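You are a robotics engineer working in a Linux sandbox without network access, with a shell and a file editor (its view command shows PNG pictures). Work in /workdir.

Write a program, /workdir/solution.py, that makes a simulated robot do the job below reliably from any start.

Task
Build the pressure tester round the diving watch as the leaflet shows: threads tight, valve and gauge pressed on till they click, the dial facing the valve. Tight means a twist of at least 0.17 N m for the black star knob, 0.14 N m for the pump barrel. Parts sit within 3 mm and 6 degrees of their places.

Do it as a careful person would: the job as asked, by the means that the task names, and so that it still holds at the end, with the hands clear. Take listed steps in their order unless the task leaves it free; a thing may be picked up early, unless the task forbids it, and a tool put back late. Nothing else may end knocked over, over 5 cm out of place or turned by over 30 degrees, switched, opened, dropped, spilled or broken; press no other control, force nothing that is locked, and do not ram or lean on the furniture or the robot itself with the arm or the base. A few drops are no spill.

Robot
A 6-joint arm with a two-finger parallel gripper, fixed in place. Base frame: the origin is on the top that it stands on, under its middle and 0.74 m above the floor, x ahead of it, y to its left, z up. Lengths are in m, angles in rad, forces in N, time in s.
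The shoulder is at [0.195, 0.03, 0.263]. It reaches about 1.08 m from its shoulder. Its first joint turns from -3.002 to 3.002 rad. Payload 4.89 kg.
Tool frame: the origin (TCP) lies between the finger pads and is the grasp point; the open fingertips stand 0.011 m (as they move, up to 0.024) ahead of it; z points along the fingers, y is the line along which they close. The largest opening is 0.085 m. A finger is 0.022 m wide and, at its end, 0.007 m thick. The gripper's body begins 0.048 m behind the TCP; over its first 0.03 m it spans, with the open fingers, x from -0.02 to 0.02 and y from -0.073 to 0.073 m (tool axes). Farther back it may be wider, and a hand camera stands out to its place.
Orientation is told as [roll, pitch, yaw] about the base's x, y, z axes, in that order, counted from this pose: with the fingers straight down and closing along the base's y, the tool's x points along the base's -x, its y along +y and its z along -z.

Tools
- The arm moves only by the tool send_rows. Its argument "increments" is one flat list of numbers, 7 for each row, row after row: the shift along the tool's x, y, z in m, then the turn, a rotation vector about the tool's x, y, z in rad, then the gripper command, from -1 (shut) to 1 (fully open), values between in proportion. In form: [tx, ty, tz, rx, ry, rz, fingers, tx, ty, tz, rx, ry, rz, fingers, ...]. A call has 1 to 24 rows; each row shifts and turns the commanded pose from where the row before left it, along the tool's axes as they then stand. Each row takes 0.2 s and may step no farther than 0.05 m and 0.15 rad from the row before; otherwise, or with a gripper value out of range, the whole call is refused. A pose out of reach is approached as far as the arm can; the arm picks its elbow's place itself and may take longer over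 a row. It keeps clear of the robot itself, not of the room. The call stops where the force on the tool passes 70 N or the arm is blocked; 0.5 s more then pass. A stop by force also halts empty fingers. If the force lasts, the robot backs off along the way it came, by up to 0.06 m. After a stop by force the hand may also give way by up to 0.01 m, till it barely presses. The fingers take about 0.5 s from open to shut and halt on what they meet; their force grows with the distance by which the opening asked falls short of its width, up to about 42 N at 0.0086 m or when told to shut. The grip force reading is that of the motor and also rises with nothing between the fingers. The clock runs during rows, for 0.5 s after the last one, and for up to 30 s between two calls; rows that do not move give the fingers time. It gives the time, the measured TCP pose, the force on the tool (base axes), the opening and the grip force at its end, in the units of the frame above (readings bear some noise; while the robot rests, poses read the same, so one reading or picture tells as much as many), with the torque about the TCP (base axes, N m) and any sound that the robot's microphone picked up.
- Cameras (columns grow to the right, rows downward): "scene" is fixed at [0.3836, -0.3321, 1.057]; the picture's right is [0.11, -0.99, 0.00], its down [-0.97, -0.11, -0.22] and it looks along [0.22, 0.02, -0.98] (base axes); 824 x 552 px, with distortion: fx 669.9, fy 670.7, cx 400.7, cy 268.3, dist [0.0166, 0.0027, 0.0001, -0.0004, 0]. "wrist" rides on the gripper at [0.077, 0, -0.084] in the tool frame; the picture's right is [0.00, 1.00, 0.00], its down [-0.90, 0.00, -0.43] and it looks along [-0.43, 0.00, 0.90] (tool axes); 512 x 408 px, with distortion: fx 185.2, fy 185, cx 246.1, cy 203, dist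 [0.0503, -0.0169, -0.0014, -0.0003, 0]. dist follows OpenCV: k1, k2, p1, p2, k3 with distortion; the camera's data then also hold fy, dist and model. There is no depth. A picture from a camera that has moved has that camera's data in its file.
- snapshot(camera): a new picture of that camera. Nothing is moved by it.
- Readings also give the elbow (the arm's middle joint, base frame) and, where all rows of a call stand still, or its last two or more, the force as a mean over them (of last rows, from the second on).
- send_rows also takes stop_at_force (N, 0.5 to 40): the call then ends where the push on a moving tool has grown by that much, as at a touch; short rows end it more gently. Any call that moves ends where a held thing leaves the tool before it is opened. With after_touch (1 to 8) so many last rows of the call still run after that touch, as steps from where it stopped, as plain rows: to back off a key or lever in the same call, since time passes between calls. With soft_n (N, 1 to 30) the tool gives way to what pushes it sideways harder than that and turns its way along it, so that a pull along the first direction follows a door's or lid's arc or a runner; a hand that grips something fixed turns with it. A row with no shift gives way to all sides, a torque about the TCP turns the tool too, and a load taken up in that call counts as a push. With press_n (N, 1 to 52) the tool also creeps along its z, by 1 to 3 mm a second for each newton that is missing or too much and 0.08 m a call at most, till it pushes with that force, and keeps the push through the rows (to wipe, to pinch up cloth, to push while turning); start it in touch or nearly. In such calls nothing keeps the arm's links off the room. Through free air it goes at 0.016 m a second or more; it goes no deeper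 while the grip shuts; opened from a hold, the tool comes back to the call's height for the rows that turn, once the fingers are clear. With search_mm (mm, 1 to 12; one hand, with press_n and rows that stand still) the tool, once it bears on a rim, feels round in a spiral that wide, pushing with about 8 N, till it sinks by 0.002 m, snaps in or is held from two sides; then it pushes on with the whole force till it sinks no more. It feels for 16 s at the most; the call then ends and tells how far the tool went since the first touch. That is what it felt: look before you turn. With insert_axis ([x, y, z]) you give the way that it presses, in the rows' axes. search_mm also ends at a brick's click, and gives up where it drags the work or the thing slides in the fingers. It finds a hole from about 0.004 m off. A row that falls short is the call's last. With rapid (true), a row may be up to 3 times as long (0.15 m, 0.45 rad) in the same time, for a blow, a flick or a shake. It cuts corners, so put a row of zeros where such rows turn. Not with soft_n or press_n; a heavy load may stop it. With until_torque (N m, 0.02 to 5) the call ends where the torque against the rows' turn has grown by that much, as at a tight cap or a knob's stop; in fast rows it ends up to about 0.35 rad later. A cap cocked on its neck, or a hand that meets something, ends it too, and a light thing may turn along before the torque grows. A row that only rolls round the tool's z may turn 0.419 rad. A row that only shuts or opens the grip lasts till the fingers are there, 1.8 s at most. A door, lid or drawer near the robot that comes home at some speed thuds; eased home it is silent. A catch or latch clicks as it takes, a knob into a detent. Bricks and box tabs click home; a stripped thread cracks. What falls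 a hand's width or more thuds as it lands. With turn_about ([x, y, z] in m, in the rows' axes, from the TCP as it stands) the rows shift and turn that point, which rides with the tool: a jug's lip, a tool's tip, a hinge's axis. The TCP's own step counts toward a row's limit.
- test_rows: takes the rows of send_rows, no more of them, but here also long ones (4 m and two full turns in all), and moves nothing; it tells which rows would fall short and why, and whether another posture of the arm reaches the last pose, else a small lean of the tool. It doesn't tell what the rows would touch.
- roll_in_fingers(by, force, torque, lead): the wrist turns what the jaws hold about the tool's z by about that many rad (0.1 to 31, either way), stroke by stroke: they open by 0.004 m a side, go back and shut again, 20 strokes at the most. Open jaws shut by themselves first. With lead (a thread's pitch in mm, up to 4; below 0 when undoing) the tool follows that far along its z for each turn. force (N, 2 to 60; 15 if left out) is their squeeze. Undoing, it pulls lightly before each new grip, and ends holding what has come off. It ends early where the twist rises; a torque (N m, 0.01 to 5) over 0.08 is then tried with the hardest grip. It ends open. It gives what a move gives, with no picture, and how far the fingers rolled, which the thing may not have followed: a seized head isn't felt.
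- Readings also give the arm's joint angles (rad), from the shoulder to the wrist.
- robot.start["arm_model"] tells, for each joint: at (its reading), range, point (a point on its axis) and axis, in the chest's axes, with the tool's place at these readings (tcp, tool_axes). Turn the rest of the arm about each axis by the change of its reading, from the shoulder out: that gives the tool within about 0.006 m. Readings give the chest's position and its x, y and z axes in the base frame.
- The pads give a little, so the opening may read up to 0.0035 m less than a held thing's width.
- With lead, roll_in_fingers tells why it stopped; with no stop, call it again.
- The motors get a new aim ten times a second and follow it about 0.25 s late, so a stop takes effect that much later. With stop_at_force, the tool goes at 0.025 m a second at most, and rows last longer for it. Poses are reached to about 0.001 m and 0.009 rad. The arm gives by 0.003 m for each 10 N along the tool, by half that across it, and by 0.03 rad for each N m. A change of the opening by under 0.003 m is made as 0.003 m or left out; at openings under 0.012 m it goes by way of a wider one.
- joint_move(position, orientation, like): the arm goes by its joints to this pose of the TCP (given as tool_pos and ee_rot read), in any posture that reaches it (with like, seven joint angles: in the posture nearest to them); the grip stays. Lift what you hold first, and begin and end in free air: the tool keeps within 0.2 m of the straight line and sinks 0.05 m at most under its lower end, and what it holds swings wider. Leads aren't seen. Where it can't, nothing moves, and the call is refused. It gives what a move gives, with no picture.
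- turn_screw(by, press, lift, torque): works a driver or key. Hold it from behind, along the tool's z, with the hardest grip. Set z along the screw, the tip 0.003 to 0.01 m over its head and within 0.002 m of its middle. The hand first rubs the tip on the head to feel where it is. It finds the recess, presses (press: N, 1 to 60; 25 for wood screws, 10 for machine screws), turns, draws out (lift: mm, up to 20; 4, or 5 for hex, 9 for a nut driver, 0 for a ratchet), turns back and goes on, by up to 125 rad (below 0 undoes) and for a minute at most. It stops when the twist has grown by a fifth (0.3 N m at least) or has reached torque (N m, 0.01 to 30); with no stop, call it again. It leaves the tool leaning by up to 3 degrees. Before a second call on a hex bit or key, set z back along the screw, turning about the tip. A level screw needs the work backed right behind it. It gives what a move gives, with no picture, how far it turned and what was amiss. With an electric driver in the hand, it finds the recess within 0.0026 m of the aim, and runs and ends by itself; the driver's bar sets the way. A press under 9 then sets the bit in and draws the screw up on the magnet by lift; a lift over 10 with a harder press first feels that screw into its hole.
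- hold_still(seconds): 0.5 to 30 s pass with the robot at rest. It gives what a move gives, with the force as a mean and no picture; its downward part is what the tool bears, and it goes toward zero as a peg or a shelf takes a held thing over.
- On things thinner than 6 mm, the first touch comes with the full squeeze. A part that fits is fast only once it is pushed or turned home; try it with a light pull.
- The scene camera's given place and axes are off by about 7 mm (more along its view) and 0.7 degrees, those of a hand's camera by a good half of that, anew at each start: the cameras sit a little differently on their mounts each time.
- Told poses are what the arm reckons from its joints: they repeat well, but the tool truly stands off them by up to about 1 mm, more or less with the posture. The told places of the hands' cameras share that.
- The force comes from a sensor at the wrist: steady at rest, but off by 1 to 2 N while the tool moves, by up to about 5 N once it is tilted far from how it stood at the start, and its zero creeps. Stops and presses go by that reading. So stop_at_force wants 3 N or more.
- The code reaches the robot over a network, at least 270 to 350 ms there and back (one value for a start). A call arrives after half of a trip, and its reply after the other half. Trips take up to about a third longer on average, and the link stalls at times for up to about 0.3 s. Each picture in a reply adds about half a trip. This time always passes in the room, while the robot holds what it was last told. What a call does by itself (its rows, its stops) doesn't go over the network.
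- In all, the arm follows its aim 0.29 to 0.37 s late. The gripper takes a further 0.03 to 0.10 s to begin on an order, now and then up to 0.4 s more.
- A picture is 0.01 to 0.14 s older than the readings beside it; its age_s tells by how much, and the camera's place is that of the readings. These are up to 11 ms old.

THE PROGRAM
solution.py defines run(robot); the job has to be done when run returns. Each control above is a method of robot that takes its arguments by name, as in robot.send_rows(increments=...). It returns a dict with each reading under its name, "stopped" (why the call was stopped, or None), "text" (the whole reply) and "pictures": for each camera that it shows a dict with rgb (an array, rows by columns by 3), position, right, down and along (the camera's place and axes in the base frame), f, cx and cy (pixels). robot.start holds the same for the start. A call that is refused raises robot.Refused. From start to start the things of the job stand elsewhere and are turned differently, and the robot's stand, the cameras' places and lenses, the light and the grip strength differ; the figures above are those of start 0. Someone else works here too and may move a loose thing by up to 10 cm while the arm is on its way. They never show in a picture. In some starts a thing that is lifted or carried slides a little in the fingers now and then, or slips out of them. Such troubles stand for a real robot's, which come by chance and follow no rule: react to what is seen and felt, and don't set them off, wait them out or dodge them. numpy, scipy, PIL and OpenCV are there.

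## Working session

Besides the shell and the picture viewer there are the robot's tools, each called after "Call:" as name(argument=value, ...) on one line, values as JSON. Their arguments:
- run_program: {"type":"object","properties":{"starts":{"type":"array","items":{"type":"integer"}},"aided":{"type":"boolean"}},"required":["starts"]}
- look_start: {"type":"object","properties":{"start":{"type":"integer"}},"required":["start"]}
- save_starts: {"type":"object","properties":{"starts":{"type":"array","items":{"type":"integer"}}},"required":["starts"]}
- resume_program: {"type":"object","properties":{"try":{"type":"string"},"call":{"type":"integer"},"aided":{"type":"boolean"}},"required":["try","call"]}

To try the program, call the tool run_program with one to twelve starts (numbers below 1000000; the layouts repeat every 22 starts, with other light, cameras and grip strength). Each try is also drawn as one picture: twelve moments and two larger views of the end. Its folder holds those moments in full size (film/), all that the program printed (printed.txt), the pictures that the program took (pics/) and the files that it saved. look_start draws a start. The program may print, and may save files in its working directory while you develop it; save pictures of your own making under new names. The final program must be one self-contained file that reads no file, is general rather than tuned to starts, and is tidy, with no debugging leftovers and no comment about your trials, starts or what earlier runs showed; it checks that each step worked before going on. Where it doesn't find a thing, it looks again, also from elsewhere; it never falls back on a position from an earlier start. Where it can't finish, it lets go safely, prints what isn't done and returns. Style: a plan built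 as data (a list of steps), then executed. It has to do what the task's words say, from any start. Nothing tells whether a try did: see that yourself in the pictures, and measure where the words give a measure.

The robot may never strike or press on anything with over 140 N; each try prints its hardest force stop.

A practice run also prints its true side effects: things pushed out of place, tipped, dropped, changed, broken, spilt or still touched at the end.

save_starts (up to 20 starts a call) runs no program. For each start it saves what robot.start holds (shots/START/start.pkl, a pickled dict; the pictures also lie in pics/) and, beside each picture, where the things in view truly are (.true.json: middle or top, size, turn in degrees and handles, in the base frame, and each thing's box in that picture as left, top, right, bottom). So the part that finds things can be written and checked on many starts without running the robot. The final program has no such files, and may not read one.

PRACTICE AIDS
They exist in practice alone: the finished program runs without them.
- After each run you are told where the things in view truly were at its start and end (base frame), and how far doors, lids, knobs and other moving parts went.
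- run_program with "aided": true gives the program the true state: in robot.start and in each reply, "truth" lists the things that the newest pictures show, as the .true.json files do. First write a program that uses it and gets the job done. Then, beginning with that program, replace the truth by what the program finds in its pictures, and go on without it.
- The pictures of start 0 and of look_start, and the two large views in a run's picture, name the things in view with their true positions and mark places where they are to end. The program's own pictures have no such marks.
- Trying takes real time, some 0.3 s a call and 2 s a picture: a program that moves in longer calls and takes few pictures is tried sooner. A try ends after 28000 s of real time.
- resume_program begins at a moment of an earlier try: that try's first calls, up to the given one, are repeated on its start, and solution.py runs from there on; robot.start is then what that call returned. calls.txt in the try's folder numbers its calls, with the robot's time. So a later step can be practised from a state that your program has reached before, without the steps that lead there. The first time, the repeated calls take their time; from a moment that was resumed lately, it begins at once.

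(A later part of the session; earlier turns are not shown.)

```bash
cd /workdir && cat src/55_bench.py
```

```text
# ---------------------------------------------------------------- the bench and what lies on it
# The bench's frame stands at the middle of the leaflet's foot; its y points to the wall.

TABLE = block(MAT, (-2000, 2000), (-2000, 2000), (-50, 0))
LEAFLET_AND_PROP = union([LEAFLET, block(WHITE, (-211, 211), (0, 303), (-60, 0)).at(turn(X, 60 * DEG)),
                          block(WHITE, (-211, 211), (90, 200), (0, 150))])
SURROUNDINGS = union([block(WHITE, (-2000, 2000), (205, 300), (0, 1500)),
                      block(WHITE, (470, 2000), (-10, 205), (0, 270)), block(WHITE, (-2000, -540), (-10, 205), (0, 270)),
                      block(WHITE, (600, 2000), (-570, 0), (0, 120))])
UNSEEN_ROOM = union([tube(WHITE, 3000, 0, 190, bore=200), tube(WHITE, 3000, 0, 265, bore=250)])
UNSEEN_PARTS = tube(WHITE, 3000, 0, ABOVE_ALL / MM)
WORK_AREA = (-0.5, -0.53, 0.002), (0.44, 0.13, 0.115)
BOARD_AREAS = {seal_board: (-0.224, -0.18), pump_board: (0.224, -0.18), knob_board: (0, -0.115), gear_board: (0.464, -0.18)}
PARTS = (ring, stand, watch, cylinder, lip_seal, lid, knob, knob, knob, valve, gauge, barrel, plunger)

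GOOD, SURE = 0.45, 0.55
ON_THE_TABLE = spread_of((5, 5, 0.3), (0.05, 0.05, 2))
AS_RECKONED = spread_of(1, 0.3)
AS_SHIFTED = spread_of((5, 5, 1), (0.3, 0.3, 3))
AS_SEATED = spread_of(0.2, 0.15)


@dataclass(eq=False)
class Thing:
    """A thing on the bench, its pose None while unknown. Once it is built in, seat is its pose on the tester's base."""
    kind: Kind
    pose: np.ndarray = None
    seat: np.ndarray = None
    last_seen: np.ndarray = None
    missed_at: list = field(default_factory=list)
    put_at: list = field(default_factory=list)
    failed_grips: list = field(default_factory=list)

    @property
    def solid(self):
        return self.kind.solid.at(self.pose)

    @property
    def centre(self):
        return centre(self.kind, self.pose)

    def lose(self):
        self.last_seen, self.pose, self.seat = self.centre, None, None


def best_of(results):
    return max(results, key=lambda result: result[0], default=(-1, None))


def solids_of(things):
    return union(thing.solid for thing in things if thing.pose is not None)


class Bench:
    """Where everything is, and the looking that finds it out."""

    def __init__(self, robot, arm):
        self.robot, self.arm = robot, arm
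        picture = robot.start["pictures"]["wrist"]
        self.camera = Camera(max(0, (picture["position"][2] - (arm.pose @ CAMERA_MOUNT)[2, 3]) / picture["along"][2]))
        self.base, self.gears = Thing(base), Solid()
        self.boards = [Thing(kind) for kind in BOARD_AREAS]
        self.parts = [Thing(kind) for kind in PARTS]
        self.frame, self.room = None, Solid()
        self.held = None
        self.surveys = 0

    def solids(self, *without):
        return solids_of(thing for thing in [self.base] + self.boards + self.parts if thing not in without)

    def world(self, *without):
        return TABLE + self.room + self.gears + self.solids(*without)

    def built(self):
        return [thing for thing in self.parts if thing.seat is not None]

    def has_built(self, kind):
        return any(thing.kind is kind for thing in self.built())

    def loose(self):
        return [thing for thing in self.parts if thing.seat is None and thing is not self.held]

    def tester(self):
        return union([BASE] + [thing.kind.solid.at(thing.seat) for thing in self.built()])

    def deck(self):
        """The middle of the chamber's top, as far as that is built."""
        tester = self.tester()
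        wide = ~tester.boxes & (tester.sizes[:, 0] > 0.016) & (tester.poses[:, 2, 2] > 0.9)
        return spot(self.base.pose, Z * tester[wide].bounds()[1][:, 2].max())

    def place_base(self, pose):
        self.base.pose = shift(pose[:3, 3] * (1, 1, 0)) @ turn(Z, heading(pose))
        for thing in self.built():
            thing.pose = self.base.pose @ thing.seat

    def build_in(self, thing, pose):
        thing.pose, thing.seat = pose, inverse(self.base.pose) @ pose

    def is_in_chamber(self, point):
        return norm(point[..., :2] - self.base.pose[:2, 3]) < 0.06

    def looks(self, kind, pose):
        """The sort of thing that a part looks like in a pose."""
        return LOOKS_IN_PLACE.get(kind, kind) if norm((centre(kind, pose) - self.base.pose[:3, 3])[:2]) < 0.015 else kind

    def free_spots(self, thing, near):
        """Poses on bare mat or wood within easy reach, well away from each other, from all things and from the bench's edge."""
        grid = np.stack(np.meshgrid(np.arange(-0.4, 0.4, 0.01), np.arange(-0.45, -0.08, 0.01), [0]), -1).reshape(-1, 3)
        points, world = apply(self.frame, grid), ROBOT_PLATE + self.room + self.gears + self.solids(thing)
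        is_slab = world.boxes & (world.bounds()[1][:, 2] < 0.011)
        off_wood = Solid(world.poses, world.sizes + Z, world.boxes, world.colours)[is_slab].distance(points, 0.12)
        points[:, 2] = 0.008 * (off_wood < 0)
        room = np.minimum(world[~is_slab].distance(points + Z * 0.004, 0.12), 1.5 * np.abs(off_wood))
        costs = (0.1 / np.maximum(room, 1e-3) + 20 * (norm(points - SHOULDER * X) - 0.55) ** 2 + norm(points - near)
                 + 8 * np.maximum(0, -0.3 - grid[:, 1]) + sum(0.5 * (norm(points - used) < 0.05) for used in thing.put_at))
        spots = []
        for _ in range(4):
            spots.append(shift(points[np.argmin(costs)]))
            costs[norm(points - spots[-1][:3, 3]) < 0.08] = np.inf
        return spots

    def set_down(self, thing, pose):
        """A part's pose, with its lowest point drawn toward the ground if it is next to that."""
        points, world = apply(pose, thing.kind.solid.skin(3 * MM)), self.world(thing)
        gap = world[world.boxes].cast(points[points[:, 2].argmin()] + Z * 0.004, -Z[None])[0][0] - 0.004
        return shift(-Z * 0.75 * gap) @ pose if abs(gap) < 0.0035 and thing.kind is not ring else pose

    # ------------------------------------------------------------ taking pictures

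    def snapshot(self):
        picture = self.robot.snapshot(camera="wrist")["pictures"]["wrist"]
        view = View(picture, self.camera, opening=self.arm.opening, held=self.arm.held)
        view.tool = view.told @ inverse(CAMERA_MOUNT)
        self.arm.agree_with(view.tool)
        return view

    def views_of(self, point, radius, subject=None, unseen=Solid()):
        """Yields close views of the space round a point, from ever new sides."""
        arm, world, others = self.arm, self.world() + unseen, self.solids(subject)
        arm.open_wide(world)
        options = itertools.product(round_about(12), np.array([0, 20, -20, 40]) * DEG, (0.05, 0.08, 0.12, 0.17, 0.23))
        yaw, lean, away = np.array(list(options)).T
        poses = shift(point) @ turn(Z, yaw) @ turn(Y, lean) @ DOWN @ shift(np.outer(away + radius, (0.2, 0, -1)) - 0.025 * X)
        joints = joints_for(poses)
        usable = arm_room(joints, world) > 0.012
        usable[usable] = room_for(arm.points(), poses[usable], world, 0.03) > 0.018
        poses, joints, eyes = poses[usable], joints[usable], (poses[usable] @ CAMERA_MOUNT)[:, :3, 3]
        probes = point + 0.7 * radius * np.vstack([Z, X, -X, Y, -Y])
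        depth = others[others.colours != GLASS].cast(eyes[:, None], probes - eyes[:, None])[0]
        costs = 8 * away[usable] + 0.5 * np.abs(lean[usable]) + 2 * np.mean(depth < 1 - radius / norm(eyes - point)[:, None], 1)
        for _ in range(min(len(costs), 12)):
            best = np.argmin(costs + 0.15 * norm((joints - arm.joints) * (3, 3, 3, 1, 1, 0.7)))
            costs[best] = np.inf
            try:
                travel(arm, poses[best], world)
            except NoWay:
                continue
            yield self.snapshot()
            costs += 3 * np.maximum(0, 1 - angle_between(eyes - point, eyes[best] - point) / (50 * DEG))

    def look_at(self, point, count, radius, subject=None, unseen=Solid()):
        return list(itertools.islice(self.views_of(point, radius, subject, unseen), count))

    # ------------------------------------------------------------ the tester, the leaflet and the boards

    def spot_base(self):
        """The base's rough pose, from the fixed camera. If the arm hides it, the arm swings aside."""
        for swing_by in (0, 0.5, -1):
            if swing_by:
                raised = self.arm.pose @ shift(-Z * max(0, 0.36 - self.arm.pose[2, 3]))
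                travel(self.arm, turn(Z, swing_by) @ raised, TABLE + UNSEEN_PARTS)
            view = View(self.robot.snapshot(camera="scene")["pictures"]["scene"], Camera())
            hidden = arm_shape(self.arm.joints)
            volume = Volume([view], np.eye(4), (-0.3, -1.2, 0.002), (1.3, 1, 0.04), base.grain, hidden)
            quality, pose = best_of(refine([view], base, pose, hidden) for pose in guesses(volume, base, 4))
            if quality > GOOD:
                return pose
        raise Trouble("the tester's base was not found")

    def find_base(self, reach):
        """Finds the base within reach of its supposed place, and corrects the hand camera's mount on it."""
        point, height = self.base.centre, self.tester().bounds()[1][:, 2].max() / MM
        unseen = UNSEEN_PARTS + tube(WHITE, reach / MM + 100, 0, height).at(shift(point * (1, 1, 0)))
        views = self.look_at(spot(self.base.pose, Z * 0.06), 5, 0.05, self.base, unseen)
        volume = Volume(views, shift(point * (1, 1, 0)), (-0.3, -0.3, 0.002), (0.3, 0.3, 0.04), base.grain)
        poses = guesses(volume, base, 4) + [self.base.pose]
        quality, pose = best_of(refine(views, base, pose, reaches=(10, 8, 6, 4, 3)) for pose in poses)
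        self.calibrate(views, pose)
        if score(views, self.tester(), self.base.pose) < GOOD:
            raise Trouble("the tester's base was not found")
        return views

    def calibrate(self, views, pose):
        for reaches in ((8, 6, 4, 3), (3, 2, 2)):
            pose = fit(views, self.tester(), pose, reaches, ON_THE_TABLE, camera=self.camera)
        self.place_base(pose)

    def find_leaflet(self, views):
        """Says whether the leaflet is found. It stands behind the base, on the side of the wooden boards, and faces it."""
        middle = self.base.pose[:3, 3]
        volume = Volume(views, shift(middle), (-0.7, -0.7, 0.006), (0.7, 0.7, 0.1), leaflet.grain)
        wood = volume.places(WOOD) - middle
        behind = unit(wood[norm(wood) < 0.3].sum(0))

        def faces_base(poses, _):
            x, y, _ = spot(inverse(poses), middle).T
            return (np.abs(x) < 0.15) & (np.abs(y + 0.26) < 0.13) & (poses[:, :3, 1] @ behind > 0.1)

        poses = [pose @ shift(X * x) for pose in guesses(volume, leaflet, 2, faces_base) for x in (-0.05, 0, 0.05)]
        quality, pose = best_of(refine(views, leaflet, pose, reaches=(12, 8, 5, 3, 2)) for pose in poses)
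        if quality > 0.4:
            self.frame, self.room = pose, (LEAFLET_AND_PROP + SURROUNDINGS).at(pose)
        return quality > 0.4

    def find_boards(self, views):
        volume = Volume(views, self.frame, (-0.58, -0.55, 0.008), (0.68, 0.09, 0.008), 0.008)
        for board in self.boards:
            def in_its_area(poses, _):
                local = inverse(self.frame) @ poses
                return (norm(local[:, :2, 3] - BOARD_AREAS[board.kind]) < 0.14) & (local[:, 0, 0] > 0.6)

            poses = guesses(volume, board.kind, 4, in_its_area)
            board.pose = best_of(refine(views, board.kind, pose, reaches=(8, 5, 3, 2)) for pose in poses)[1]
            if board.kind is gear_board and board.pose is not None:
                self.gears = GEARS.at(board.pose)

    def get_bearings(self):
        """Finds the base, the leaflet and with it the bench's frame, and then all the rest."""
        self.place_base(self.spot_base())
        self.room = UNSEEN_ROOM.at(self.base.pose)
        views = self.find_base(0.04)
        for _ in range(3):
            if self.find_leaflet(views):
                return self.survey(views)
            views += self.look_at(spot(self.base.pose, Z * 0.1), 4, 0.15)
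        raise Trouble("the leaflet was not found")

    def sight(self, host, view):
        """Renews the tester's place from a picture, and returns the pose in which that shows one of its parts."""
        tester, around = self.tester(), self.solids(self.base, *self.built())
        poses = [fit([view], tester, self.base.pose, reaches, known, around)
                 for reaches, known in (((4, 3, 2, 2), AS_RECKONED), ((10, 7, 5, 3, 2, 2), AS_SHIFTED))]
        quality, pose = best_of((edge_score([view], tester, pose, around) - toll, pose) for pose, toll in zip(poses, (0, 0.05)))
        if quality < 0.25:
            raise Moved("the tester is not where it was")
        self.place_base(pose)
        if host is self.base:
            return pose
        others = self.solids(host).at(pose @ inverse(self.base.pose))
        return fit([view], host.kind.solid, pose @ host.seat, (2, 2), AS_SEATED, others)

    # ------------------------------------------------------------ the loose parts

    def survey(self, views=()):
        """Looks over the whole bench, from other places each time, and finds the boards and the loose parts."""
        views, offset = list(views), 0.04 * np.sin(2 * self.surveys)
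        self.surveys += 1
        columns = [[(x + offset, y + offset / 2, 0) for y in (-0.39, -0.22, -0.06)[::(-1) ** number]]
                   for number, x in enumerate(np.linspace(-0.35, 0.33, 5))]
        for point in apply(self.frame, np.concatenate(columns)):
            views += self.look_at(point, 1, 0.09, unseen=UNSEEN_PARTS)
        self.calibrate(views, self.base.pose)
        self.find_leaflet(views)
        self.find_boards(views)
        for thing in self.loose():
            thing.pose = None
        doubts = self.find_parts(views)
        for thing in self.loose():
            for point in doubts.get(thing.kind, [])[:3]:
                if thing.pose is None:
                    closer = self.look_at(point, 2, 0.09, unseen=UNSEEN_PARTS)
                    quality, pose = self.search(closer + best_views(views, point, 2), thing, point, 0.025)
                    thing.pose = pose if quality > GOOD else None
        return views

    def is_vacant(self, kind, pose):
        taken = solids_of([self.base] + self.parts)
        return np.mean(taken.distance(apply(pose, kind.solid.skin(8 * MM)), 0.005) < 0.001) < 0.3

    def candidates(self, volume, kind, count, taken, wanted, decks=()):
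        """Rough poses for a part whose centre lies where it is wanted: the likeliest of all, and of the upright ones."""
        def is_possible(poses, floor):
            centres = centre(kind, poses)
            on_plate = BASE[:1].at(self.base.pose).distance(centres * (1, 1, 0) + Z * 0.01, 0.01) < 0
            on_floor = self.is_in_chamber(centres) if floor in decks else on_plate == (floor == PLATE_TOP)
            return wanted(centres) & on_floor & (taken.distance(centres, 0.01) > 0.001)

        totals, poses = matches(volume, kind, is_possible, decks)
        is_upright = poses[:, 2, 2] > 0.9
        return likeliest(kind, totals, poses, count) + likeliest(kind, totals[is_upright], poses[is_upright], 2)

    def find_parts(self, views):
        """Finds loose parts, the plainest first. Returns the likeliest places of those that stay in doubt."""
        tried, doubts = {kind: [] for kind in PARTS}, {}
        for least, plate in ((0.65, 1), (SURE, 1), (SURE, 1), (0.5, 0)):
            masked = LEAFLET.at(self.frame) + self.gears + solids_of(self.parts) + self.base.solid[1 - plate:]
            volume, others, results = Volume(views, self.frame, *WORK_AREA, 4 * MM, masked), self.solids(), []
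            for kind in dict.fromkeys(thing.kind for thing in self.loose() if thing.pose is None):
                barred = np.array([point for quality, point in tried[kind] if quality < 0.4]).reshape(-1, 3)
                missed = [point for thing in self.parts if thing.kind is kind for point in thing.missed_at]

                def is_new(centres):
                    return np.all(norm((centres[:, None] - barred)[..., :2]) > 0.006, 1)

                sort = kind if plate else kind.tumbled
                for pose in self.candidates(volume, sort, 4 * PARTS.count(kind), masked + self.base.solid, is_new):
                    quality, exact = refine(best_views(views, centre(kind, pose), 4), kind, pose, others)
                    quality -= 0.1 * sum(norm(point - centre(kind, exact)) < 0.02 for point in missed)
                    tried[kind].append((quality, centre(kind, pose)))
                    results.append((quality, kind, exact))
            for quality, kind, pose in sorted(results, key=lambda result: -result[0]):
                thing = next((thing for thing in self.loose() if thing.kind is kind and thing.pose is None), None)
                if thing and quality > least and self.is_vacant(kind, pose):
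                    thing.pose = pose
        for kind, places in tried.items():
            for _, point in sorted(places, key=lambda place: -place[0]):
                known = doubts.setdefault(kind, []) + [thing.centre for thing in self.parts if thing.pose is not None]
                if all(norm((point - other)[:2]) > 0.02 for other in known):
                    doubts[kind].append(point)
        return doubts

    def search(self, views, thing, point, reach, is_tumbled=False):
        """The best score and pose for a part within reach of a point. It may lie on the chamber, or lean on that."""
        kind, others, deck = thing.kind, self.solids(thing), self.deck()
        levels = deck[2] / MM + np.arange(24, -41, -8)
        decks = tuple(levels[levels > PLATE_TOP + 4]) * bool(norm((point - deck)[:2]) < reach + 0.06)
        half, top = reach + kind.solid.centred.extent + 0.015, 2 * kind.solid.centred.extent + max(decks + (25,)) * MM
        volume = Volume(views, shift(point * (1, 1, 0)), (-half, -half, 0.001), (half, half, top), 0.75 * kind.grain)
        twins = solids_of(other for other in self.parts if other.kind is kind and other is not thing)

        def is_wanted(centres):
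            return (norm((centres - point)[:, :2]) < reach) & (twins.distance(centres, 0.01) > 0.005)

        poses = self.candidates(volume, kind.tumbled if is_tumbled else kind, 12 if is_tumbled else 6, others, is_wanted, decks)
        poses += [thing.pose] * (thing.pose is not None) + [self.base.pose @ shift(Z * 0.03)] * (kind is cylinder and bool(decks))
        return best_of(refine(best_views(views, centre(kind, pose), 4), self.looks(kind, pose), pose, others) for pose in poses)

    def look_round(self, thing):
        """Looks for a part that has fallen or been moved, round the place where it was last seen."""
        point, thing.last_seen = thing.last_seen * (1, 1, 0), None
        views = self.look_at(point + Z * 0.02, 4, 0.1, thing, UNSEEN_PARTS)
        if norm((point - self.deck())[:2]) < 0.12:
            views += self.look_at(self.deck(), 2, 0.06, thing, UNSEEN_PARTS)
            self.calibrate(views, self.base.pose)
        quality, pose = self.search(views, thing, point, 0.13, True)
        if quality > 0.5 and self.is_vacant(thing.kind, pose):
            thing.pose = pose

    def locate(self, thing):
        """Takes a close look at a loose part, and returns the views. If it is gone, it is looked for near and far."""
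        for attempt in range(4):
            if attempt == 2:
                thing.last_seen = self.deck()
            if thing.pose is None and thing.last_seen is not None:
                self.look_round(thing)
            if thing.pose is None:
                self.survey()
            if thing.pose is not None:
                point, views = thing.centre, []
                for view in self.views_of(point, thing.kind.solid.centred.extent / 2, thing):
                    views.append(view)
                    if len(views) == 3 or len(views) == 1 and self.search(views, thing, point, 0.03)[0] < 0.3:
                        break
                quality, pose = self.search(views, thing, point, 0.03)
                if len(views) == 3 and (quality < SURE or norm(centre(thing.kind, pose) - point) > 0.015):
                    reach = 0.02 + thing.kind.solid.centred.extent
                    quality, pose = best_of([(quality, pose), self.search(views, thing, point, reach, True)])
                if quality > GOOD:
                    thing.pose = self.set_down(thing, pose)
                    return views
                thing.missed_at.append(point)
                thing.pose, thing.last_seen = None, None if attempt else point
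        raise Trouble(f"the {thing.kind.name} was not found")
```

```bash
cd /workdir && head -3 runs/043_start314/calls.txt | cut -c1-250; awk '$2+0>2000 && $2+0<2760' runs/043_start314/calls.txt | cut -c1-170 | head -5; grep -c . runs/043_start314/calls.txt; cat runs/043_start314/printed.txt; cat exp/devhook.py
```

```text
1 0.2 s snapshot
2 2.6 s send_rows
3 2.9 s snapshot
953 2001.2 s send_rows
954 2003.2 s send_rows
955 2003.5 s snapshot
956 2007.9 s send_rows
957 2008.2 s snapshot
2453
lay the watch on the stand: the diving watch does not sit right
lay the watch on the stand: the part slipped out of the fingers
set the cylinder on the black ring: the part slipped out of the fingers
screw the pump barrel onto its stud: the pump barrel does not go in
screw the pump barrel onto its stud: the tester is not where it was
screw the pump barrel onto its stud: the tester's base was not found
screw the pump barrel onto its stud: the part slipped out of the fingers
screw the pump barrel onto its stud: the pump barrel was not found
screw the pump barrel onto its stud: the pump barrel was not found
screw the pump barrel onto its stud: the pump barrel was not found
screw the pump barrel onto its stud: the pump barrel was not found
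screw the pump barrel onto its stud: the pump barrel was not found
screw the pump barrel onto its stud: the arm met something on its way
screw the pump barrel onto its stud: the arm met something on its way
screw the pump barrel onto its stud: the arm met something on its way
Not done: screw the pump barrel onto its stud; tighten the pump barrel; check that the pump barrel is down; slide the plunger into the barrel
import os, pickle, time, sys, io
np.set_printoptions(precision=2, suppress=True, linewidth=220)
LOG = open('log.txt', 'w')
START = int(os.getcwd().split('start')[-1]) if 'start' in os.getcwd() else -1
def log(*a): print(*a, file=LOG, flush=True)
_print = print
def print(*a, **k):
    _print(*a, **k)
    if 'file' not in k: _print('PRINT', *a, file=LOG, flush=True)
    if sys.exc_info()[1] and not isinstance(sys.exc_info()[1], Trouble): log('BUG', __import__('traceback').format_exc()[-1500:])
BEST, SCORES, _best_of, _score = [0], [0, 0], best_of, score
def best_of(results):
    r = _best_of(results); BEST[:] = BEST[-5:] + [round(float(r[0]), 2)]; return r
def score(*a):
    r = _score(*a); SCORES[:] = SCORES[-1:] + [round(float(r), 2)]; return r
def mm(v): return np.round(np.array(v) / MM, 1)
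def st(p):
    s = to_step(p); return f'{mm(s[:3])} {np.round(s[3:] / DEG, 1)}'
def short(kind): return kind.name.split()[-1]

class Spy:
    """logs every call"""
    def __init__(self, robot):
        self._r, self.start, self.Refused, self.n, self.truth, self.shots, self.job = robot, robot.start, robot.Refused, 0, {}, [], None
        self.see(robot.start); self.last = {a: b for a, b in robot.start.items() if a not in ('pictures', 'text')}
    def see(self, r):
        T = r.get('truth') or []
        for name in {t['name'] for t in T}:
            x = [t for t in T if t['name'] == name]
            held = self.job and self.job.bench.held and self.job.bench.held.kind.name == name
            if name in self.truth and name != 'black star knob' and len(x) == 1 and name in KINDS and not held:
                d = norm(np.subtract(x[0]['centre'], self.truth[name][0]['centre']))
                if d > 0.006: log('  SHIFTED', name, round(d / MM), 'tilt', self.truth[name][0]['tilt'], '->', x[0]['tilt'], 'z', x[0]['centre'][2])
            old = [o for o in self.truth.get(name, []) if name == 'black star knob' and len(x) < 3 and all(norm(np.subtract(o['centre'], t['centre'])) > 0.01 for t in x)]
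            self.truth[name] = (x + old)[:3]
    def __getattr__(self, name):
        f = getattr(self._r, name)
        def call(**k):
            r = f(**k); self.n += 1; self.see(r)
            o = {a: b for a, b in k.items() if a not in ('increments', 'insert_axis')}
            rows = len(k.get('increments', [])) // 7
            if name == 'snapshot':
                self.shots.append(dict(n=self.n, cam=k['camera'], pic={a: b for a, b in r['pictures'][k['camera']].items() if a != 'rgb'}, truth=r.get('truth'), opening=self.last['opening']))
                log(self.n, 'snap', len(self.shots) - 1)
            elif name != 'test_rows':
                self.last = {a: b for a, b in r.items() if a not in ('pictures', 'text')}
                known = ('text','pictures','clock','tool_pos','ee_rot','wrist_force','torque','opening','gripper_force','joint angles','elbow','chest position','chest axes','truth','stopped','mean force','mean torque','stops so far',"joints allow a turn about the tool's z of")
                log(self.n, name[:4], rows, o or '', f"t{r['clock']:.0f}", mm(r['tool_pos']), 'F', np.array(r['wrist_force']), 'T', r['torque'], 'o', mm(r['opening']), r['gripper_force'], (r['stopped'] or '')[:45 + 200 * ('passe' in (r['stopped'] or ''))], {a: b for a, b in r.items() if a not in known and not a.startswith('stopped')} or '')
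            return r
        return call

KINDS = {k.name: k for k in (ring, stand, watch, cylinder, lip_seal, lid, knob, valve, gauge, barrel, plunger, base, leaflet, seal_board, pump_board, knob_board, gear_board)}
class Saver(pickle.Pickler):
    def persistent_id(self, o):
        if isinstance(o, type) and globals().get(o.__name__) is o: return ('cls', o.__name__)
        if isinstance(o, Kind): return ('kind', o.name)
        if isinstance(o, Spy): return ('robot',)
        if isinstance(o, Step) and o in PLAN: return ('step', PLAN.index(o))
        if isinstance(o, Hold): return next(('hold', k.name, h.index(o)) for k, h in HOLDS.items() if o in h)
def load_job(path, robot):
    class Loader(pickle.Unpickler):
        def persistent_load(self, p):
            return PLAN[p[1]] if p[0] == 'step' else globals()[p[1]] if p[0] == 'cls' else KINDS[p[1]] if p[0] == 'kind' else robot if p[0] == 'robot' else HOLDS[KINDS[p[1]]][p[2]]
    return Loader(open(path, 'rb')).load()
def save_job(job, number):
    job.arm.reply = {a: b for a, b in job.arm.reply.items() if a != 'pictures'}
    Saver(open(f'job_{number}.pkl', 'wb')).dump((job.arm.robot.n, job))
    pickle.dump(job.arm.robot.shots, open('shots.pkl', 'wb'))

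def nearest_truth(robot, thing):
    return min(robot.truth.get(thing.kind.name, [None]), key=lambda t: t and norm(thing.centre - t['centre']))
def err(robot, thing):
    t = thing.pose is not None and nearest_truth(robot, thing)
    return f"err {mm(thing.centre - t['centre'])} tilt {angle_between(thing.pose[:3, 2], Z) / DEG:.1f} true {t['tilt']}" if t else ''
def traced(cls, name, after):
    f = getattr(cls, name)
    def g(self, *a, **k):
        log('>', name); r = f(self, *a, **k); after(self, r, *a); return r
    setattr(cls, name, g)
def _surveyed(s, r, *a):
    o = ''
    for p in s.loose():
        t = p.pose is not None and nearest_truth(s.robot, p)
        o += f" {short(p.kind)}:" + ('MISSING' if p.pose is None else (f"{norm(p.centre - t['centre']) / MM:.0f}" if t else 'ok'))
    log('SURVEY mount', st(s.camera.error), o)
traced(Bench, 'survey', _surveyed)
traced(Bench, 'find_boards', lambda s, r, *a: log('leaflet+boards', BEST[-5:]))
traced(Bench, 'locate', lambda s, r, t: log('located', short(t.kind), BEST[-1], mm(t.centre), err(s.robot, t)))
traced(Hand, 'look', lambda s, r, *a: log('in hand', st(s.in_hand @ s.move.on_part), SCORES, err(s.arm.robot, Thing(s.bench.held.kind, r.tool @ s.in_hand))))
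traced(Hand, 'reach_for', lambda s, r, g, *a: log('reached', st(inverse(g) @ s.arm.pose)))
traced(Bench, 'sight', lambda s, r, h, v: log('host seen', BEST[-1], st(inverse(h.pose) @ r), mm(s.base.pose[:2, 3]), round(heading(s.base.pose) / DEG, 1)))
traced(Job, 'insert', lambda s, r, *a: log('inserted', mm(s.height) if r else 'ALREADY', s.arm.load))
traced(Arm, 'push', lambda s, r, f: log('pushed', f, mm(s.pose[:3, 3]), s.load, s.clicks))
traced(Job, 'lower', lambda s, r, f: log('lowered', f, mm(s.height)))
def _yaw(s, p):
    t = nearest_truth(s.arm.robot, s.part_for(p)); b = s.arm.robot.truth.get('tester base')
    return f"yaw {(t['yaw'] - b[0]['yaw'] + 180) % 360 - 180:.0f} z {t['centre'][2]}" if t and b else ''
traced(Job, 'inspect', lambda s, r, p: log('inspected', BEST[-1], mm(s.offset(p)[:2]), round(s.offset(p)[2] / DEG, 1), err(s.arm.robot, s.part_for(p)), _yaw(s, p)))
traced(Bench, 'look_round', lambda s, r, t: log('looked round', short(t.kind), BEST[-1], err(s.robot, t), [(mm(x['centre']), x['tilt']) for x in s.robot.truth.get(t.kind.name, [])]))
traced(Job, 'feel_for_seat', lambda s, r, *a: log('FELT', mm((s.arm.pose - s.tool_at_seat)[:3, 3])))
traced(Job, 'press_from_above', lambda s, r, *a: log('pressed', a[-1], s.arm.clicks))
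_run = Screwing.run
def srun(self, steps, **o):
    before = self.arm.joints[5]; r = _run(self, steps, **o)
    self.trace = getattr(self, 'trace', '') + (f" [{self.arm.joints[5] - before:.1f}{'!' * r}]" if len(steps) > 1 else '') + f" {(self.arm.twist - self.rest_twist) * 100:.0f}"
    return r
Screwing.run = srun
traced(Screwing, 'leave', lambda s, r: log('TURNS', getattr(s, 'trace', ''), err(s.arm.robot, s.thing)))
_take = Hand.take
def take(self, thing, m, views):
    log('TAKE', f"lean {m.grip.lean / DEG:.0f} hold {HOLDS[thing.kind].index(m.grip.hold)} at {mm(m.grip.pose[:3, 3])} cost {m.cost:.2f} open {mm(m.opening)} {mm(m.release)} tilts {[round(angle_between((p @ m.on_part)[:3, 2], -Z) / DEG) for p in (thing.pose, m.goal)]} to {mm(m.goal[:3, 3])} tilt {angle_between(m.goal[:3, 2], Z) / DEG:.0f}")
    return _take(self, thing, m, views)
Hand.take = take

DROP, DROPS, RNG = {}, {}, np.random.default_rng(START + 1000)
_follow = Arm.follow
def follow(self, poses, pace):
    """practice: let a carried part fall on the way"""
    job = self.robot.job; held = job.bench.held
    if held and not DROPS.get(held) and len(poses) > 4:
        DROPS[held] = True
        if RNG.random() < DROP.get(held.kind, DROP.get(None, 0)):
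            share = RNG.uniform(0.15, 1); k = max(2, int(len(poses) * share))
            _follow(self, poses[:k], pace)
            way = unit(poses[min(k + 1, len(poses) - 1)][:3, 3] - poses[k - 2][:3, 3]) * pace * (share < 0.95)
            step = np.append(self.pose[:3, :3].T @ way, np.zeros(3))
            tilt = RNG.uniform(0, 0.12) * (RNG.random() < 0.6) * RNG.choice((-1, 1))
            rows = self.rows(np.tile(step * 0.3 + (0, 0, 0, 0, tilt, 0), (4, 1)))
            asked, self.asked = self.asked, min(WIDEST, self.opening + 0.006)
            rows += self.rows(np.tile(step, (4, 1))); self.asked = asked
            rows += self.rows(np.zeros((3, 6)))
            log('INJECTED DROP', short(held.kind), round(share, 2), round(tilt * 4 / DEG))
            self.note(self.robot.send_rows(increments=rows))
            if self.grip_force < 1 or self.opening < 0.002: raise Lost('dropped for practice')
            raise Trouble('practice drop failed')
    return _follow(self, poses, pace)
Arm.follow = follow

RESUME, choose = None, lambda plan: plan
def run(robot):
    robot = Spy(robot); plan = choose(list(PLAN)); saved = set()
    if RESUME:
        robot.n, job = load_job(f'/workdir/runs/{RESUME[0]}/job_{RESUME[1]}.pkl', robot); job.arm.note(robot.start)
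    else:
        job = Job(robot, plan)
    robot.job = job
    try:
        while job.left and job.attempt < ATTEMPTS:
            number = len(job.done)
            if not job.trouble:
                if number not in saved: save_job(job, number); saved.add(number)
                log('=====', number, job.left[0].text, 'call', robot.n, 't', robot.last['clock'])
            job.try_next_step()
        log('===== END' if not job.left else '===== GAVE UP', robot.last['clock'])
    except Exception:
        import traceback; log(traceback.format_exc()[-1500:])
    finally:
        save_job(job, 99)
    try:
        job.stand_clear()
    finally:
        pickle.dump(robot.shots, open('shots.pkl', 'wb')); log('cpu', time.process_time(), 'rss', __import__('resource').getrusage(0).ru_maxrss >> 10)
```

```bash
cd /workdir && cat src/50_grips.py src/30_parts.py
```

```text
# ---------------------------------------------------------------- grips

APPROACH = 0.05
LEANS = np.arange(-172.5, 181, 7.5) * DEG
LEAST_GAP = 0.7 * MM


@dataclass(eq=False)
class Hold:
    """A place where the pads may pinch a part: the ends of the line between them and the width there, in mm.

    The fingers shut across the part's axis, at one of the azimuths, unless that is skewed about the part's y.
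    A soft part gives way to them as far as they are asked to shut, and with little force.
    Fingertips that are to end near the ground go on till they feel it, or they might ride up over a thin part.
    """
    start: tuple
    end: tuple
    width: float
    azimuths: tuple = tuple(range(0, 360, 15))
    most_slant: float = 90
    squeeze: float = 9
    cost: float = 0
    skew: float = 0
    is_soft: bool = False
    near_ground: float = 1.5

    def is_held(self, opening, force):
        if self.is_soft:
            return opening < self.width * MM and force > 1.5
        return -0.006 < opening - self.width * MM < 0.003 and force > 3


@dataclass(eq=False)
class Grip:
    """The tool's pose in a part's frame, and the turns about the part's axis that give the same grip."""
    hold: Hold
    pose: np.ndarray
    turns: np.ndarray
    lean: float
    cost: float

    @property
    def width(self):
        return self.hold.width * MM

    @property
    def is_square(self):
        """Whether the tool's axis is that of the part, so that a roll of the wrist screws it."""
        return abs(self.lean) < DEG and norm(self.pose[:2, 3]) < MM


def end_to_end(length):
    return Hold((0, -2, length / 2), (0, 2, length / 2), length, tuple(range(90, 450, 15)), most_slant=1, cost=1.5, skew=90)


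def corner_to_corner(length, width):
    azimuths = tuple(np.arctan2(length, width) / DEG + np.arange(0, 360, 15))
    return replace(end_to_end(length), width=np.hypot(length, width), azimuths=azimuths, most_slant=31, cost=2.5)


def by_a_lug(angle):
    start, end = ((radius * np.cos(angle), radius * np.sin(angle), 4.5) for radius in (36, ROD_CIRCLE))
    return Hold(start, end, 20.2, (angle / DEG, angle / DEG + 180), cost=1)


# A part is built in by its first hold; the others serve to turn it over or to bring it out into the open.
HOLDS = {
    ring: [Hold((0, 26.3, 1.6), (0, 26.3, 3.4), 7.4, most_slant=46, near_ground=3.5)],
    stand: [Hold((0, 0, 33), (0, 0, 38.3), 36.2), Hold((0, 0, 9), (0, 0, 12), 17.2, cost=0.5), end_to_end(38.3)],
    watch: [Hold((0, 0, 3.5), (0, 0, 8), 40, (90, 270)), Hold((0, -1.6, 4), (0, -1.6, 9), 36.8, (0, 180), cost=1)],
    cylinder: [Hold((0, 0, 62), (0, 0, 80), 59.2, squeeze=5), Hold((0, 0, 25), (0, 0, 55), 59.2, squeeze=5, cost=0.5)],
    lip_seal: [Hold((0, 23.2, 6.5), (0, 23.2, 12), 13.3, most_slant=46),
               Hold((0, 0, 5.8), (0, 0, 11), 59.8, squeeze=17, cost=1.5, is_soft=True)],
    lid: [Hold((0, 0, 9), (0, 0, 25), 24)] + [by_a_lug(angle) for angle in ROD_ANGLES],
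    knob: [Hold((0, 0, 6), (0, 0, 16.2), 24.5, tuple(range(0, 360, 30))), end_to_end(16.2)],
    valve: [Hold((0, 0, 14), (0, 0, 24.5), 13.6), Hold((0, 0, 2), (0, 0, 12), 11.6, cost=1), end_to_end(24.5),
            corner_to_corner(24.5, 12.3)],
    gauge: [Hold((0, -9, 43.9), (0, 9, 43.9), 49.8, (90, 270), cost=abs(skew) / 100, skew=skew) for skew in (0, 25, -25, 45, -45)]
    + [Hold((0, 0, 2), (0, 0, 16), 15.6, (90, 270), cost=1), Hold((0, 0, 38), (0, 0, 52), 18.5, (0, 180), cost=1)],
    barrel: [Hold((0, 0, 77.7), (0, 0, 92), 25.4), Hold((0, 0, 30), (0, 0, 62), 21.8, cost=0.1),
             Hold((0, 0, 1), (0, 0, 13), 23.4, cost=1)],
    plunger: [Hold((0, 0, 75.8), (0, 0, 87), 27.8), Hold((0, 0, 35), (0, 0, 58), 5.8, cost=1),
              Hold((0, 0, 1), (0, 0, 12), 15, cost=1.5)],
}


@lru_cache(None)
def grips_of(kind):
    """All grips in which the pads cover enough of a hold."""
    found = []
    for hold in HOLDS[kind]:
        ends, tip = np.array([hold.start, hold.end]) * MM, fingertip(hold.width * MM)
        turns, length = turn(Z, np.array(hold.azimuths) * DEG), norm(ends[1] - ends[0])
        sides = shift(ends.mean(0)) @ turn(Y, hold.skew * DEG) @ turns
        line, wanted = apply(inverse(sides[0]), np.linspace(*ends, 12)), min(length, 0.014)
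        leans = LEANS[np.abs(np.sin(LEANS)) <= np.sin(hold.most_slant * DEG) + 1e-6]
        for lean, side, depth in itertools.product(leans, (0, -3, 3, -6, 6, -8.5, 8.5), (-2, 0, 1.4, 2.5, 4.5, 7, 10, 14)):
            pose = turn(Y, lean) @ DOWN @ shift((side * MM, 0, depth * MM - tip))
            x, _, z = apply(inverse(pose), line).T
            inset = np.minimum(11 * MM - np.abs(x), tip - z)
            covered = np.mean(inset > 0) * length
            if covered > 0.6 * wanted and inset.max() > 2 * MM:
                cost = hold.cost + max(0, 1 - covered / wanted) + 0.03 * abs(side) + 0.6 * max(0, 1 - inset.max() / 0.008)
                if kind.folds == 1:
                    found += [Grip(hold, turned @ pose, np.eye(4)[None], lean, cost) for turned in sides]
                else:
                    found.append(Grip(hold, sides[0] @ pose, turns, lean, cost))
    return found


def openings(grip):
    """Openings with which the fingers may come and go, the roomiest first."""
    return [min(grip.width + gap, WIDEST) for gap in (0.016, 0.007)]


def tilt_cost(poses):
    tilt = angle_between(poses[..., :3, 2], -Z)
    return np.where(tilt < 64 * DEG, 0.5 * tilt ** 2, np.inf)


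def stance_cost(poses, world):
    """How awkward tool poses are for the arm, together with the ways to them; infinite where it cannot take them."""
    cost = tilt_cost(poses)
    for way in (poses, shift(Z * 0.08) @ poses, poses @ shift(-Z * APPROACH)):
        joints = joints_for(way)
        room = arm_room(joints, world)
        cramped = np.maximum(0, 0.45 - np.minimum(joints - JOINT_LOW, JOINT_HIGH - joints)).sum(1)
        cost = np.where(room > 0.008, cost + 10 * (0.03 - room) + cramped, np.inf)
    return cost + 2 * (arm_room(joints_for(shift(Z * 0.09) @ way), world) < 0.008)


def gap_cost(grip, pose, way_in, world):
    """How tight it is for the hand to come to a pose along a direction and shut, and the best opening for that."""
    lowest = apply(pose, hand_points(grip.width, True))[:, 2].min()
    is_floor = (world.bounds()[1][:, 2] < lowest + 0.001) & world.boxes
    under = room_for(hand_points(grip.width, True), pose, world[is_floor], 0.003)[0]
    beside = room_for(hand_points(grip.width, True), pose, world[~is_floor], 0.006)[0]
    if min(under, beside) < LEAST_GAP:
        return np.inf, None
    way = shift(-np.outer((0, 0.005, 0.012, 0.025, 0.04, 0.06), way_in)) @ pose
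    gaps = [min(room_for(hand_points(opening, True), way, world[~is_floor], beside).min(), (opening - grip.width) / 1.5)
            for opening in openings(grip)]
    if max(gaps) < LEAST_GAP:
        return np.inf, None
    return 2 * MM / max(gaps) - 1 / 3 + 0.5 * MM / under - 1 / 6, openings(grip)[int(np.argmax(gaps))]


@dataclass
class Move:
    """How to take a part and where to put it down: the tool's pose on the part, and the openings at both ends."""
    grip: Grip
    on_part: np.ndarray
    opening: float
    goal: np.ndarray
    release: float
    cost: float


def plan_move(thing, goals, world, grips, goal_costs=0):
    """The best way to take a part to one of the goals, or None. Grips like those that have failed on it come last."""
    options = [(grip, turned @ grip.pose) for grip in grips for turned in grip.turns]
    at_end = {grip: (tilt_cost(goals @ grip.pose) + goal_costs).min() for grip in grips}
    poses = thing.pose @ np.array([on_part for _, on_part in options])
    bounds = np.array([grip.cost + at_end[grip] for grip, _ in options])
    for failed in thing.failed_grips:
        bounds += 3 * ((norm((poses - failed)[:, :3, 3]) < 0.02) & (norm(to_step(inverse(failed) @ poses)[:, 3:]) < 25 * DEG))
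    usable = np.flatnonzero(np.isfinite(bounds + tilt_cost(poses)))
    tips = np.array([(0.011, options[i][0].width / 2 + 0.004, fingertip(options[i][0].width)) for i in usable]).reshape(-1, 1, 3)
    corners = apply(poses[usable], tips * [(1, 1, 1), (1, -1, 1), (-1, 1, 1), (-1, -1, 1)])
    usable = usable[world.distance(corners, 0.003).min(1) > LEAST_GAP]
    bounds[usable] += stance_cost(poses[usable], world)

    @lru_cache(None)
    def best_end(grip):
        best, tools = (np.inf, None, None), goals @ grip.pose
        if room_for(hand_points(grip.width + 0.006, True), grip.pose, thing.kind.solid, 0.01)[0] > 0.3 * MM:
            costs = stance_cost(tools, world) + goal_costs
            for i in np.argsort(costs)[:30]:
                if costs[i] + 0.03 < best[0]:
                    tight, opening = gap_cost(grip, tools[i], -Z, world)
                    best = min(best, (costs[i] + tight, tools[i], opening), key=lambda end: end[0])
        return best

    best, move, hopeless = np.inf, None, set()
    for tried, i in enumerate(usable[np.argsort(bounds[usable])]):
        grip, on_part = options[i]
        if bounds[i] + 0.002 * tried * (move is not None) >= best or tried > 3000:
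            break
        if grip in hopeless:
            continue
        cost, opening = gap_cost(grip, poses[i], poses[i, :3, 2], world)
        cost += bounds[i] - at_end[grip]
        if cost + at_end[grip] < best:
            end_cost, tool, release = best_end(grip)
            if cost + end_cost < best:
                best = cost + end_cost
                move = Move(grip, on_part, opening, tool @ inverse(on_part), release, best)
            elif tool is None:
                hopeless.add(grip)
    return move


def resting(kind, up):
    """The pose in which a part rests on the origin with a direction up. The ring may be let go a little higher."""
    pose = swing(np.array(up), Z) @ shift(-kind.solid.middle)
    return shift(Z * ((kind is ring) * 0.003 - kind.solid.at(pose).bounds()[0][:, 2].min())) @ pose


def tilted(kind, degrees):
    """The poses in which a part rests on the origin with its axis tilted by an angle, each turned all round."""
    sides = {gauge: (90, 270), watch: (0, 90, 180, 270), lid: (30, 90, 150, 210, 270, 330)}.get(kind, (0, 180))
    ups = (turn(Z, np.array(sides[:len(sides) if degrees % 180 else 1]) * DEG) @ turn(Y, degrees * DEG))[:, :3, 2]
    return np.concatenate([turn(Z, round_about(12)) @ resting(kind, up) for up in ups])


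def plan_detour(thing, spots, world, finish=None):
    """A move to a free spot, after which the part is nearer to its goal than now. finish plans the last move."""
    kind = thing.kind

    def to_spot(tilts_there, onward=None):
        for degrees, place in itertools.product(tilts_there, spots):
            goals = place @ tilted(kind, degrees)
            move = plan_move(thing, goals, world, grips_of(kind))
            if move and onward:
                moves = [onward(Thing(kind, goal)) for goal in (goals if degrees or kind.folds == 1 else goals[:1])]
                move = plan_move(thing, goals, world, grips_of(kind), [later.cost if later else np.inf for later in moves])
            if move:
                return move
        return None

    def stand_up(lying):
        return plan_move(lying, spots[0] @ tilted(kind, 0), world, grips_of(kind))

    if kind in (ring, watch, lip_seal, lid):
        return to_spot([0], finish) or to_spot([30, 45, 60, 68, 75, 180])
    return (to_spot([90, 0] if kind is gauge else [0, 90], finish) or to_spot([90, 70, 110], stand_up)
            or to_spot([90, 70, 110, 180]))
# ---------------------------------------------------------------- the things' shapes
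# A part's z is the axis along which it goes on, and its origin is the middle of its lower end.

ROD_CIRCLE, ROD_ANGLES = 46, np.array([90, 210, 330]) * DEG
PLATE_TOP, STUD_X, VALVE_Y = 22, 98.1, -25.7

BASE = union([block(BLUE, (-64, 124.5), (-61.3, 56.5), (1, 22)),
              tube(METAL, 25.1, 22, 31, bore=4.2), tube(BLACK, 4.2, 22, 22.5),
              tube(METAL, 11.8, 22, 25.4, x=STUD_X), tube(METAL, 5, 25.4, 33.4, x=STUD_X),
              copies(tube(STEEL, 2.7, 22, 133, x=ROD_CIRCLE) + tube(METAL, 4.8, 22, 25.6, x=ROD_CIRCLE), ROD_ANGLES)])
RING = tube(BLACK, 30, 1.5, 3.5, bore=25.2)
STAND = union([tube(BLACK, 4, 0, 9), tube(BLACK, 8.6, 9, 12), tube(BLACK, 6, 12, 33), tube(BLACK, 18, 33, 38.3)])
WATCH = union([tube(METAL, 14.2, 0, 3.5), tube(METAL, 16.7, 3.5, 10), tube(BLACK, 16.7, 10, 12.8, bore=13.9),
               tube(DIAL, 13.9, 10, 12.5), block(METAL, (-1.8, 1.8), (-20, -16.5), (4.7, 8.3)),
               copies(union([block(METAL, (13, 20), (8.5, 10.7), (3.5, 8)), block(METAL, (13, 20), (-10.7, -8.5), (3.5, 8)),
                             block(METAL, (18.3, 19.7), (-8.5, 8.5), (4, 5.4))]), (0, np.pi))])
CYLINDER = tube(GLASS, 29.5, 0, 79.5, bore=26.5) + tube(RIM, 29.5, 79.5, 80, bore=26.5)
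LIP_SEAL = tube(ORANGE, 24.3, 0, 5.8, bore=19.9) + tube(ORANGE, 29.9, 5.8, 12, bore=19.9)
LID = union([tube(METAL, 34, 0, 9), tube(METAL, 11.9, 9, 25), tube(BRASS, 3.5, 25, 34),
             tube(BRASS, 5.4, 9, 12, y=VALVE_Y), tube(BRASS, 2.9, 12, 19.5, y=VALVE_Y),
             copies(block(METAL, (28, ROD_CIRCLE - 3), (-10.1, 10.1), (0, 9))
                    + tube(METAL, 10.1, 0, 9, bore=2.9, x=ROD_CIRCLE), ROD_ANGLES)])
KNOB = union([tube(BRASS, 7, 0, 6, bore=2.8), tube(BLACK, 10.8, 6, 16.2, bore=3),
              copies(tube(BLACK, 4.2, 6, 16.2, x=8.3), round_about(6))])
VALVE = tube(BRASS, 5.7, 0, 14) + tube(RED, 6.6, 14, 24.5)
GAUGE = tube(BRASS, 7.8, 0, 21, bore=4.5) + union([tube(BLACK, 24.8, -9, 7.5), tube(METAL, 24.8, 7.5, 9.5, bore=22),
                                                   tube(WHITE, 22, 7.5, 9)]).at(shift(43.9 * MM * Z) @ turn(X, np.pi / 2))
BARREL = union([tube(BRASS, 11.7, 0, 13, bore=5), tube(BRASS, 10.9, 13, 77.7, bore=8.5), tube(BRASS, 12.7, 77.7, 92, bore=8.5)])
PLUNGER = union([tube(WHITE, 7.5, 0, 12.5), tube(WHITE, 6, 12.5, 17), tube(STEEL, 2.9, 17, 62.7), tube(BLACK, 6.9, 62.7, 68),
                 tube(BLACK, 9.1, 68, 75.8), tube(RED, 13.9, 75.8, 87), tube(RED, 11.4, 87, 90)])

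SEAL_BOARD = union([block(WOOD, (-96, 96), (-139.7, 139.7), (0, 8)), tube(WOOD, 18, 8, 15, bore=15, x=-53.5, y=-5.5),
                    tube(WOOD, 8.2, 8, 19, bore=4.5, x=41.5, y=-11.3)]
                   + [block(WOOD, (-96, -18), (y - 3, y + 3), (8, 16)) for y in (-82.8, -107)])
PUMP_BOARD = union([block(WOOD, (-96, 96), (-139.7, 139.7), (0, 8)), tube(WOOD, 17, 8, 17.5, x=-12.2, y=-80),
                    tube(WOOD, 11, 8, 44, bore=8.5, x=46.5, y=96.5)]
                   + [tube(WOOD, 3.2, 8, 17, x=x, y=y) for x, y in ((-55, 25), (-55.5, 103), (58, 10))])
KNOB_BOARD = block(WOOD, (-90, 90), (-29.7, 29.7), (0, 8))
GEAR_BOARD = block(WOOD, (-88, 88), (-139, 139), (0, 8))
GEARS = union([block(BRASS, (18, 84), (-130, 130), (8, 62))]
              + [tube(BRASS, radius, 8, 45, x=-47, y=y) + tube(BRASS, 8, 45, 62, x=-47, y=y)
                 for y, radius in ((-98, 32), (-18, 23), (48, 18), (102, 17))])
LEAFLET = block(WHITE, (-211, 211), (0, 303), (-4, 0)).at(turn(X, 60 * DEG))
LEAFLET_FOOT = (block(WHITE, (-210, 210), (3, 96), (-1, 0)) + block(BLUE, (67, 174), (14, 82), (0, 0.4))).at(turn(X, 60 * DEG))


def tilts(direction, *degrees):
    """A direction, and others all round it at the given angles."""
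    rings = [turn(Z, round_about(int(round(np.sin(angle * DEG) * 24)))) @ turn(Y, angle * DEG) for angle in degrees]
    return np.concatenate([swing(Z, direction) @ ring for ring in [np.eye(4)[None]] + rings])[:, :3, 2]


ANY_WAY_UP = turn(Y, np.arange(0, 181, 15) * DEG)[:, :3, 2]
UPRIGHT = Z[None]


@dataclass(eq=False)
class Kind:
    """A sort of thing: its shape, which of its directions may point up, and the heights on which it may rest."""
    name: str
    solid: Solid
    ups: np.ndarray
    folds: int = 0
    floors: tuple = (0, 8, PLATE_TOP)
    turns: int = 24
    grain: float = 4 * MM
    faintness: float = 0

    @cached_property
    def tumbled(self):
        """The same sort of thing, lying any way up."""
        if self.folds == 1:
            return replace(self, ups=np.vstack([tilts(Z, 16, 32, 50, 70, 90), tilts(-Z, 16, 32, 50, 70)]))
        return replace(self, ups=ANY_WAY_UP[:7] if self in (ring, cylinder) else ANY_WAY_UP)


base = Kind("tester base", BASE, UPRIGHT, 1, (0,), 48, 8 * MM)
leaflet = Kind("leaflet", LEAFLET_FOOT, UPRIGHT, 1, (0,), 90, 12 * MM)
seal_board = Kind("seal board", SEAL_BOARD, UPRIGHT, 1, (0,), 72, 8 * MM)
pump_board = Kind("pump board", PUMP_BOARD, UPRIGHT, 1, (0,), 72, 8 * MM)
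knob_board = Kind("knob board", KNOB_BOARD, UPRIGHT, 1, (0,), 72, 8 * MM)
gear_board = Kind("gear board", GEAR_BOARD, UPRIGHT, 1, (0,), 72, 8 * MM)
ring = Kind("black seal ring", RING, ANY_WAY_UP[:3], floors=(0, 8, 16, PLATE_TOP, 24))
stand = Kind("watch stand", STAND, ANY_WAY_UP)
watch = Kind("diving watch", WATCH, np.vstack([tilts(Z, 16, 32), tilts(-Z, 20)]), 1)
cylinder = Kind("clear cylinder", CYLINDER, ANY_WAY_UP[[0, 1, 5, 6]], faintness=0.1)
lip_seal = Kind("orange lip seal", LIP_SEAL, ANY_WAY_UP[[0, 1, 2, 10, 11, 12]])
lid = Kind("chamber lid", LID, tilts(Z, 14), 1, turns=36)
knob = Kind("black star knob", KNOB, ANY_WAY_UP, 6)
valve = Kind("red bleed valve", VALVE, ANY_WAY_UP)
gauge = Kind("pressure gauge", GAUGE, np.vstack([tilts(Y, 16), tilts(-Y, 16), tilts(Z, 16), [X, -X]]), 1)
barrel = Kind("pump barrel", BARREL, ANY_WAY_UP[[0, 5, 6, 7, 12]], turns=36)
plunger = Kind("pump plunger", PLUNGER, ANY_WAY_UP[[0, 5, 6, 7, 12]], turns=36, faintness=0.06)

# Once in place, the ring is mirrored in the boss, and of the cylinder only the rim stands out against the base.
LOOKS_IN_PLACE = {ring: replace(ring, solid=tube(BLACK, 30, 1.5, 3.5)),
                  cylinder: replace(cylinder, solid=tube(RIM, 29.5, 79.5, 80), faintness=0.25)}
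```

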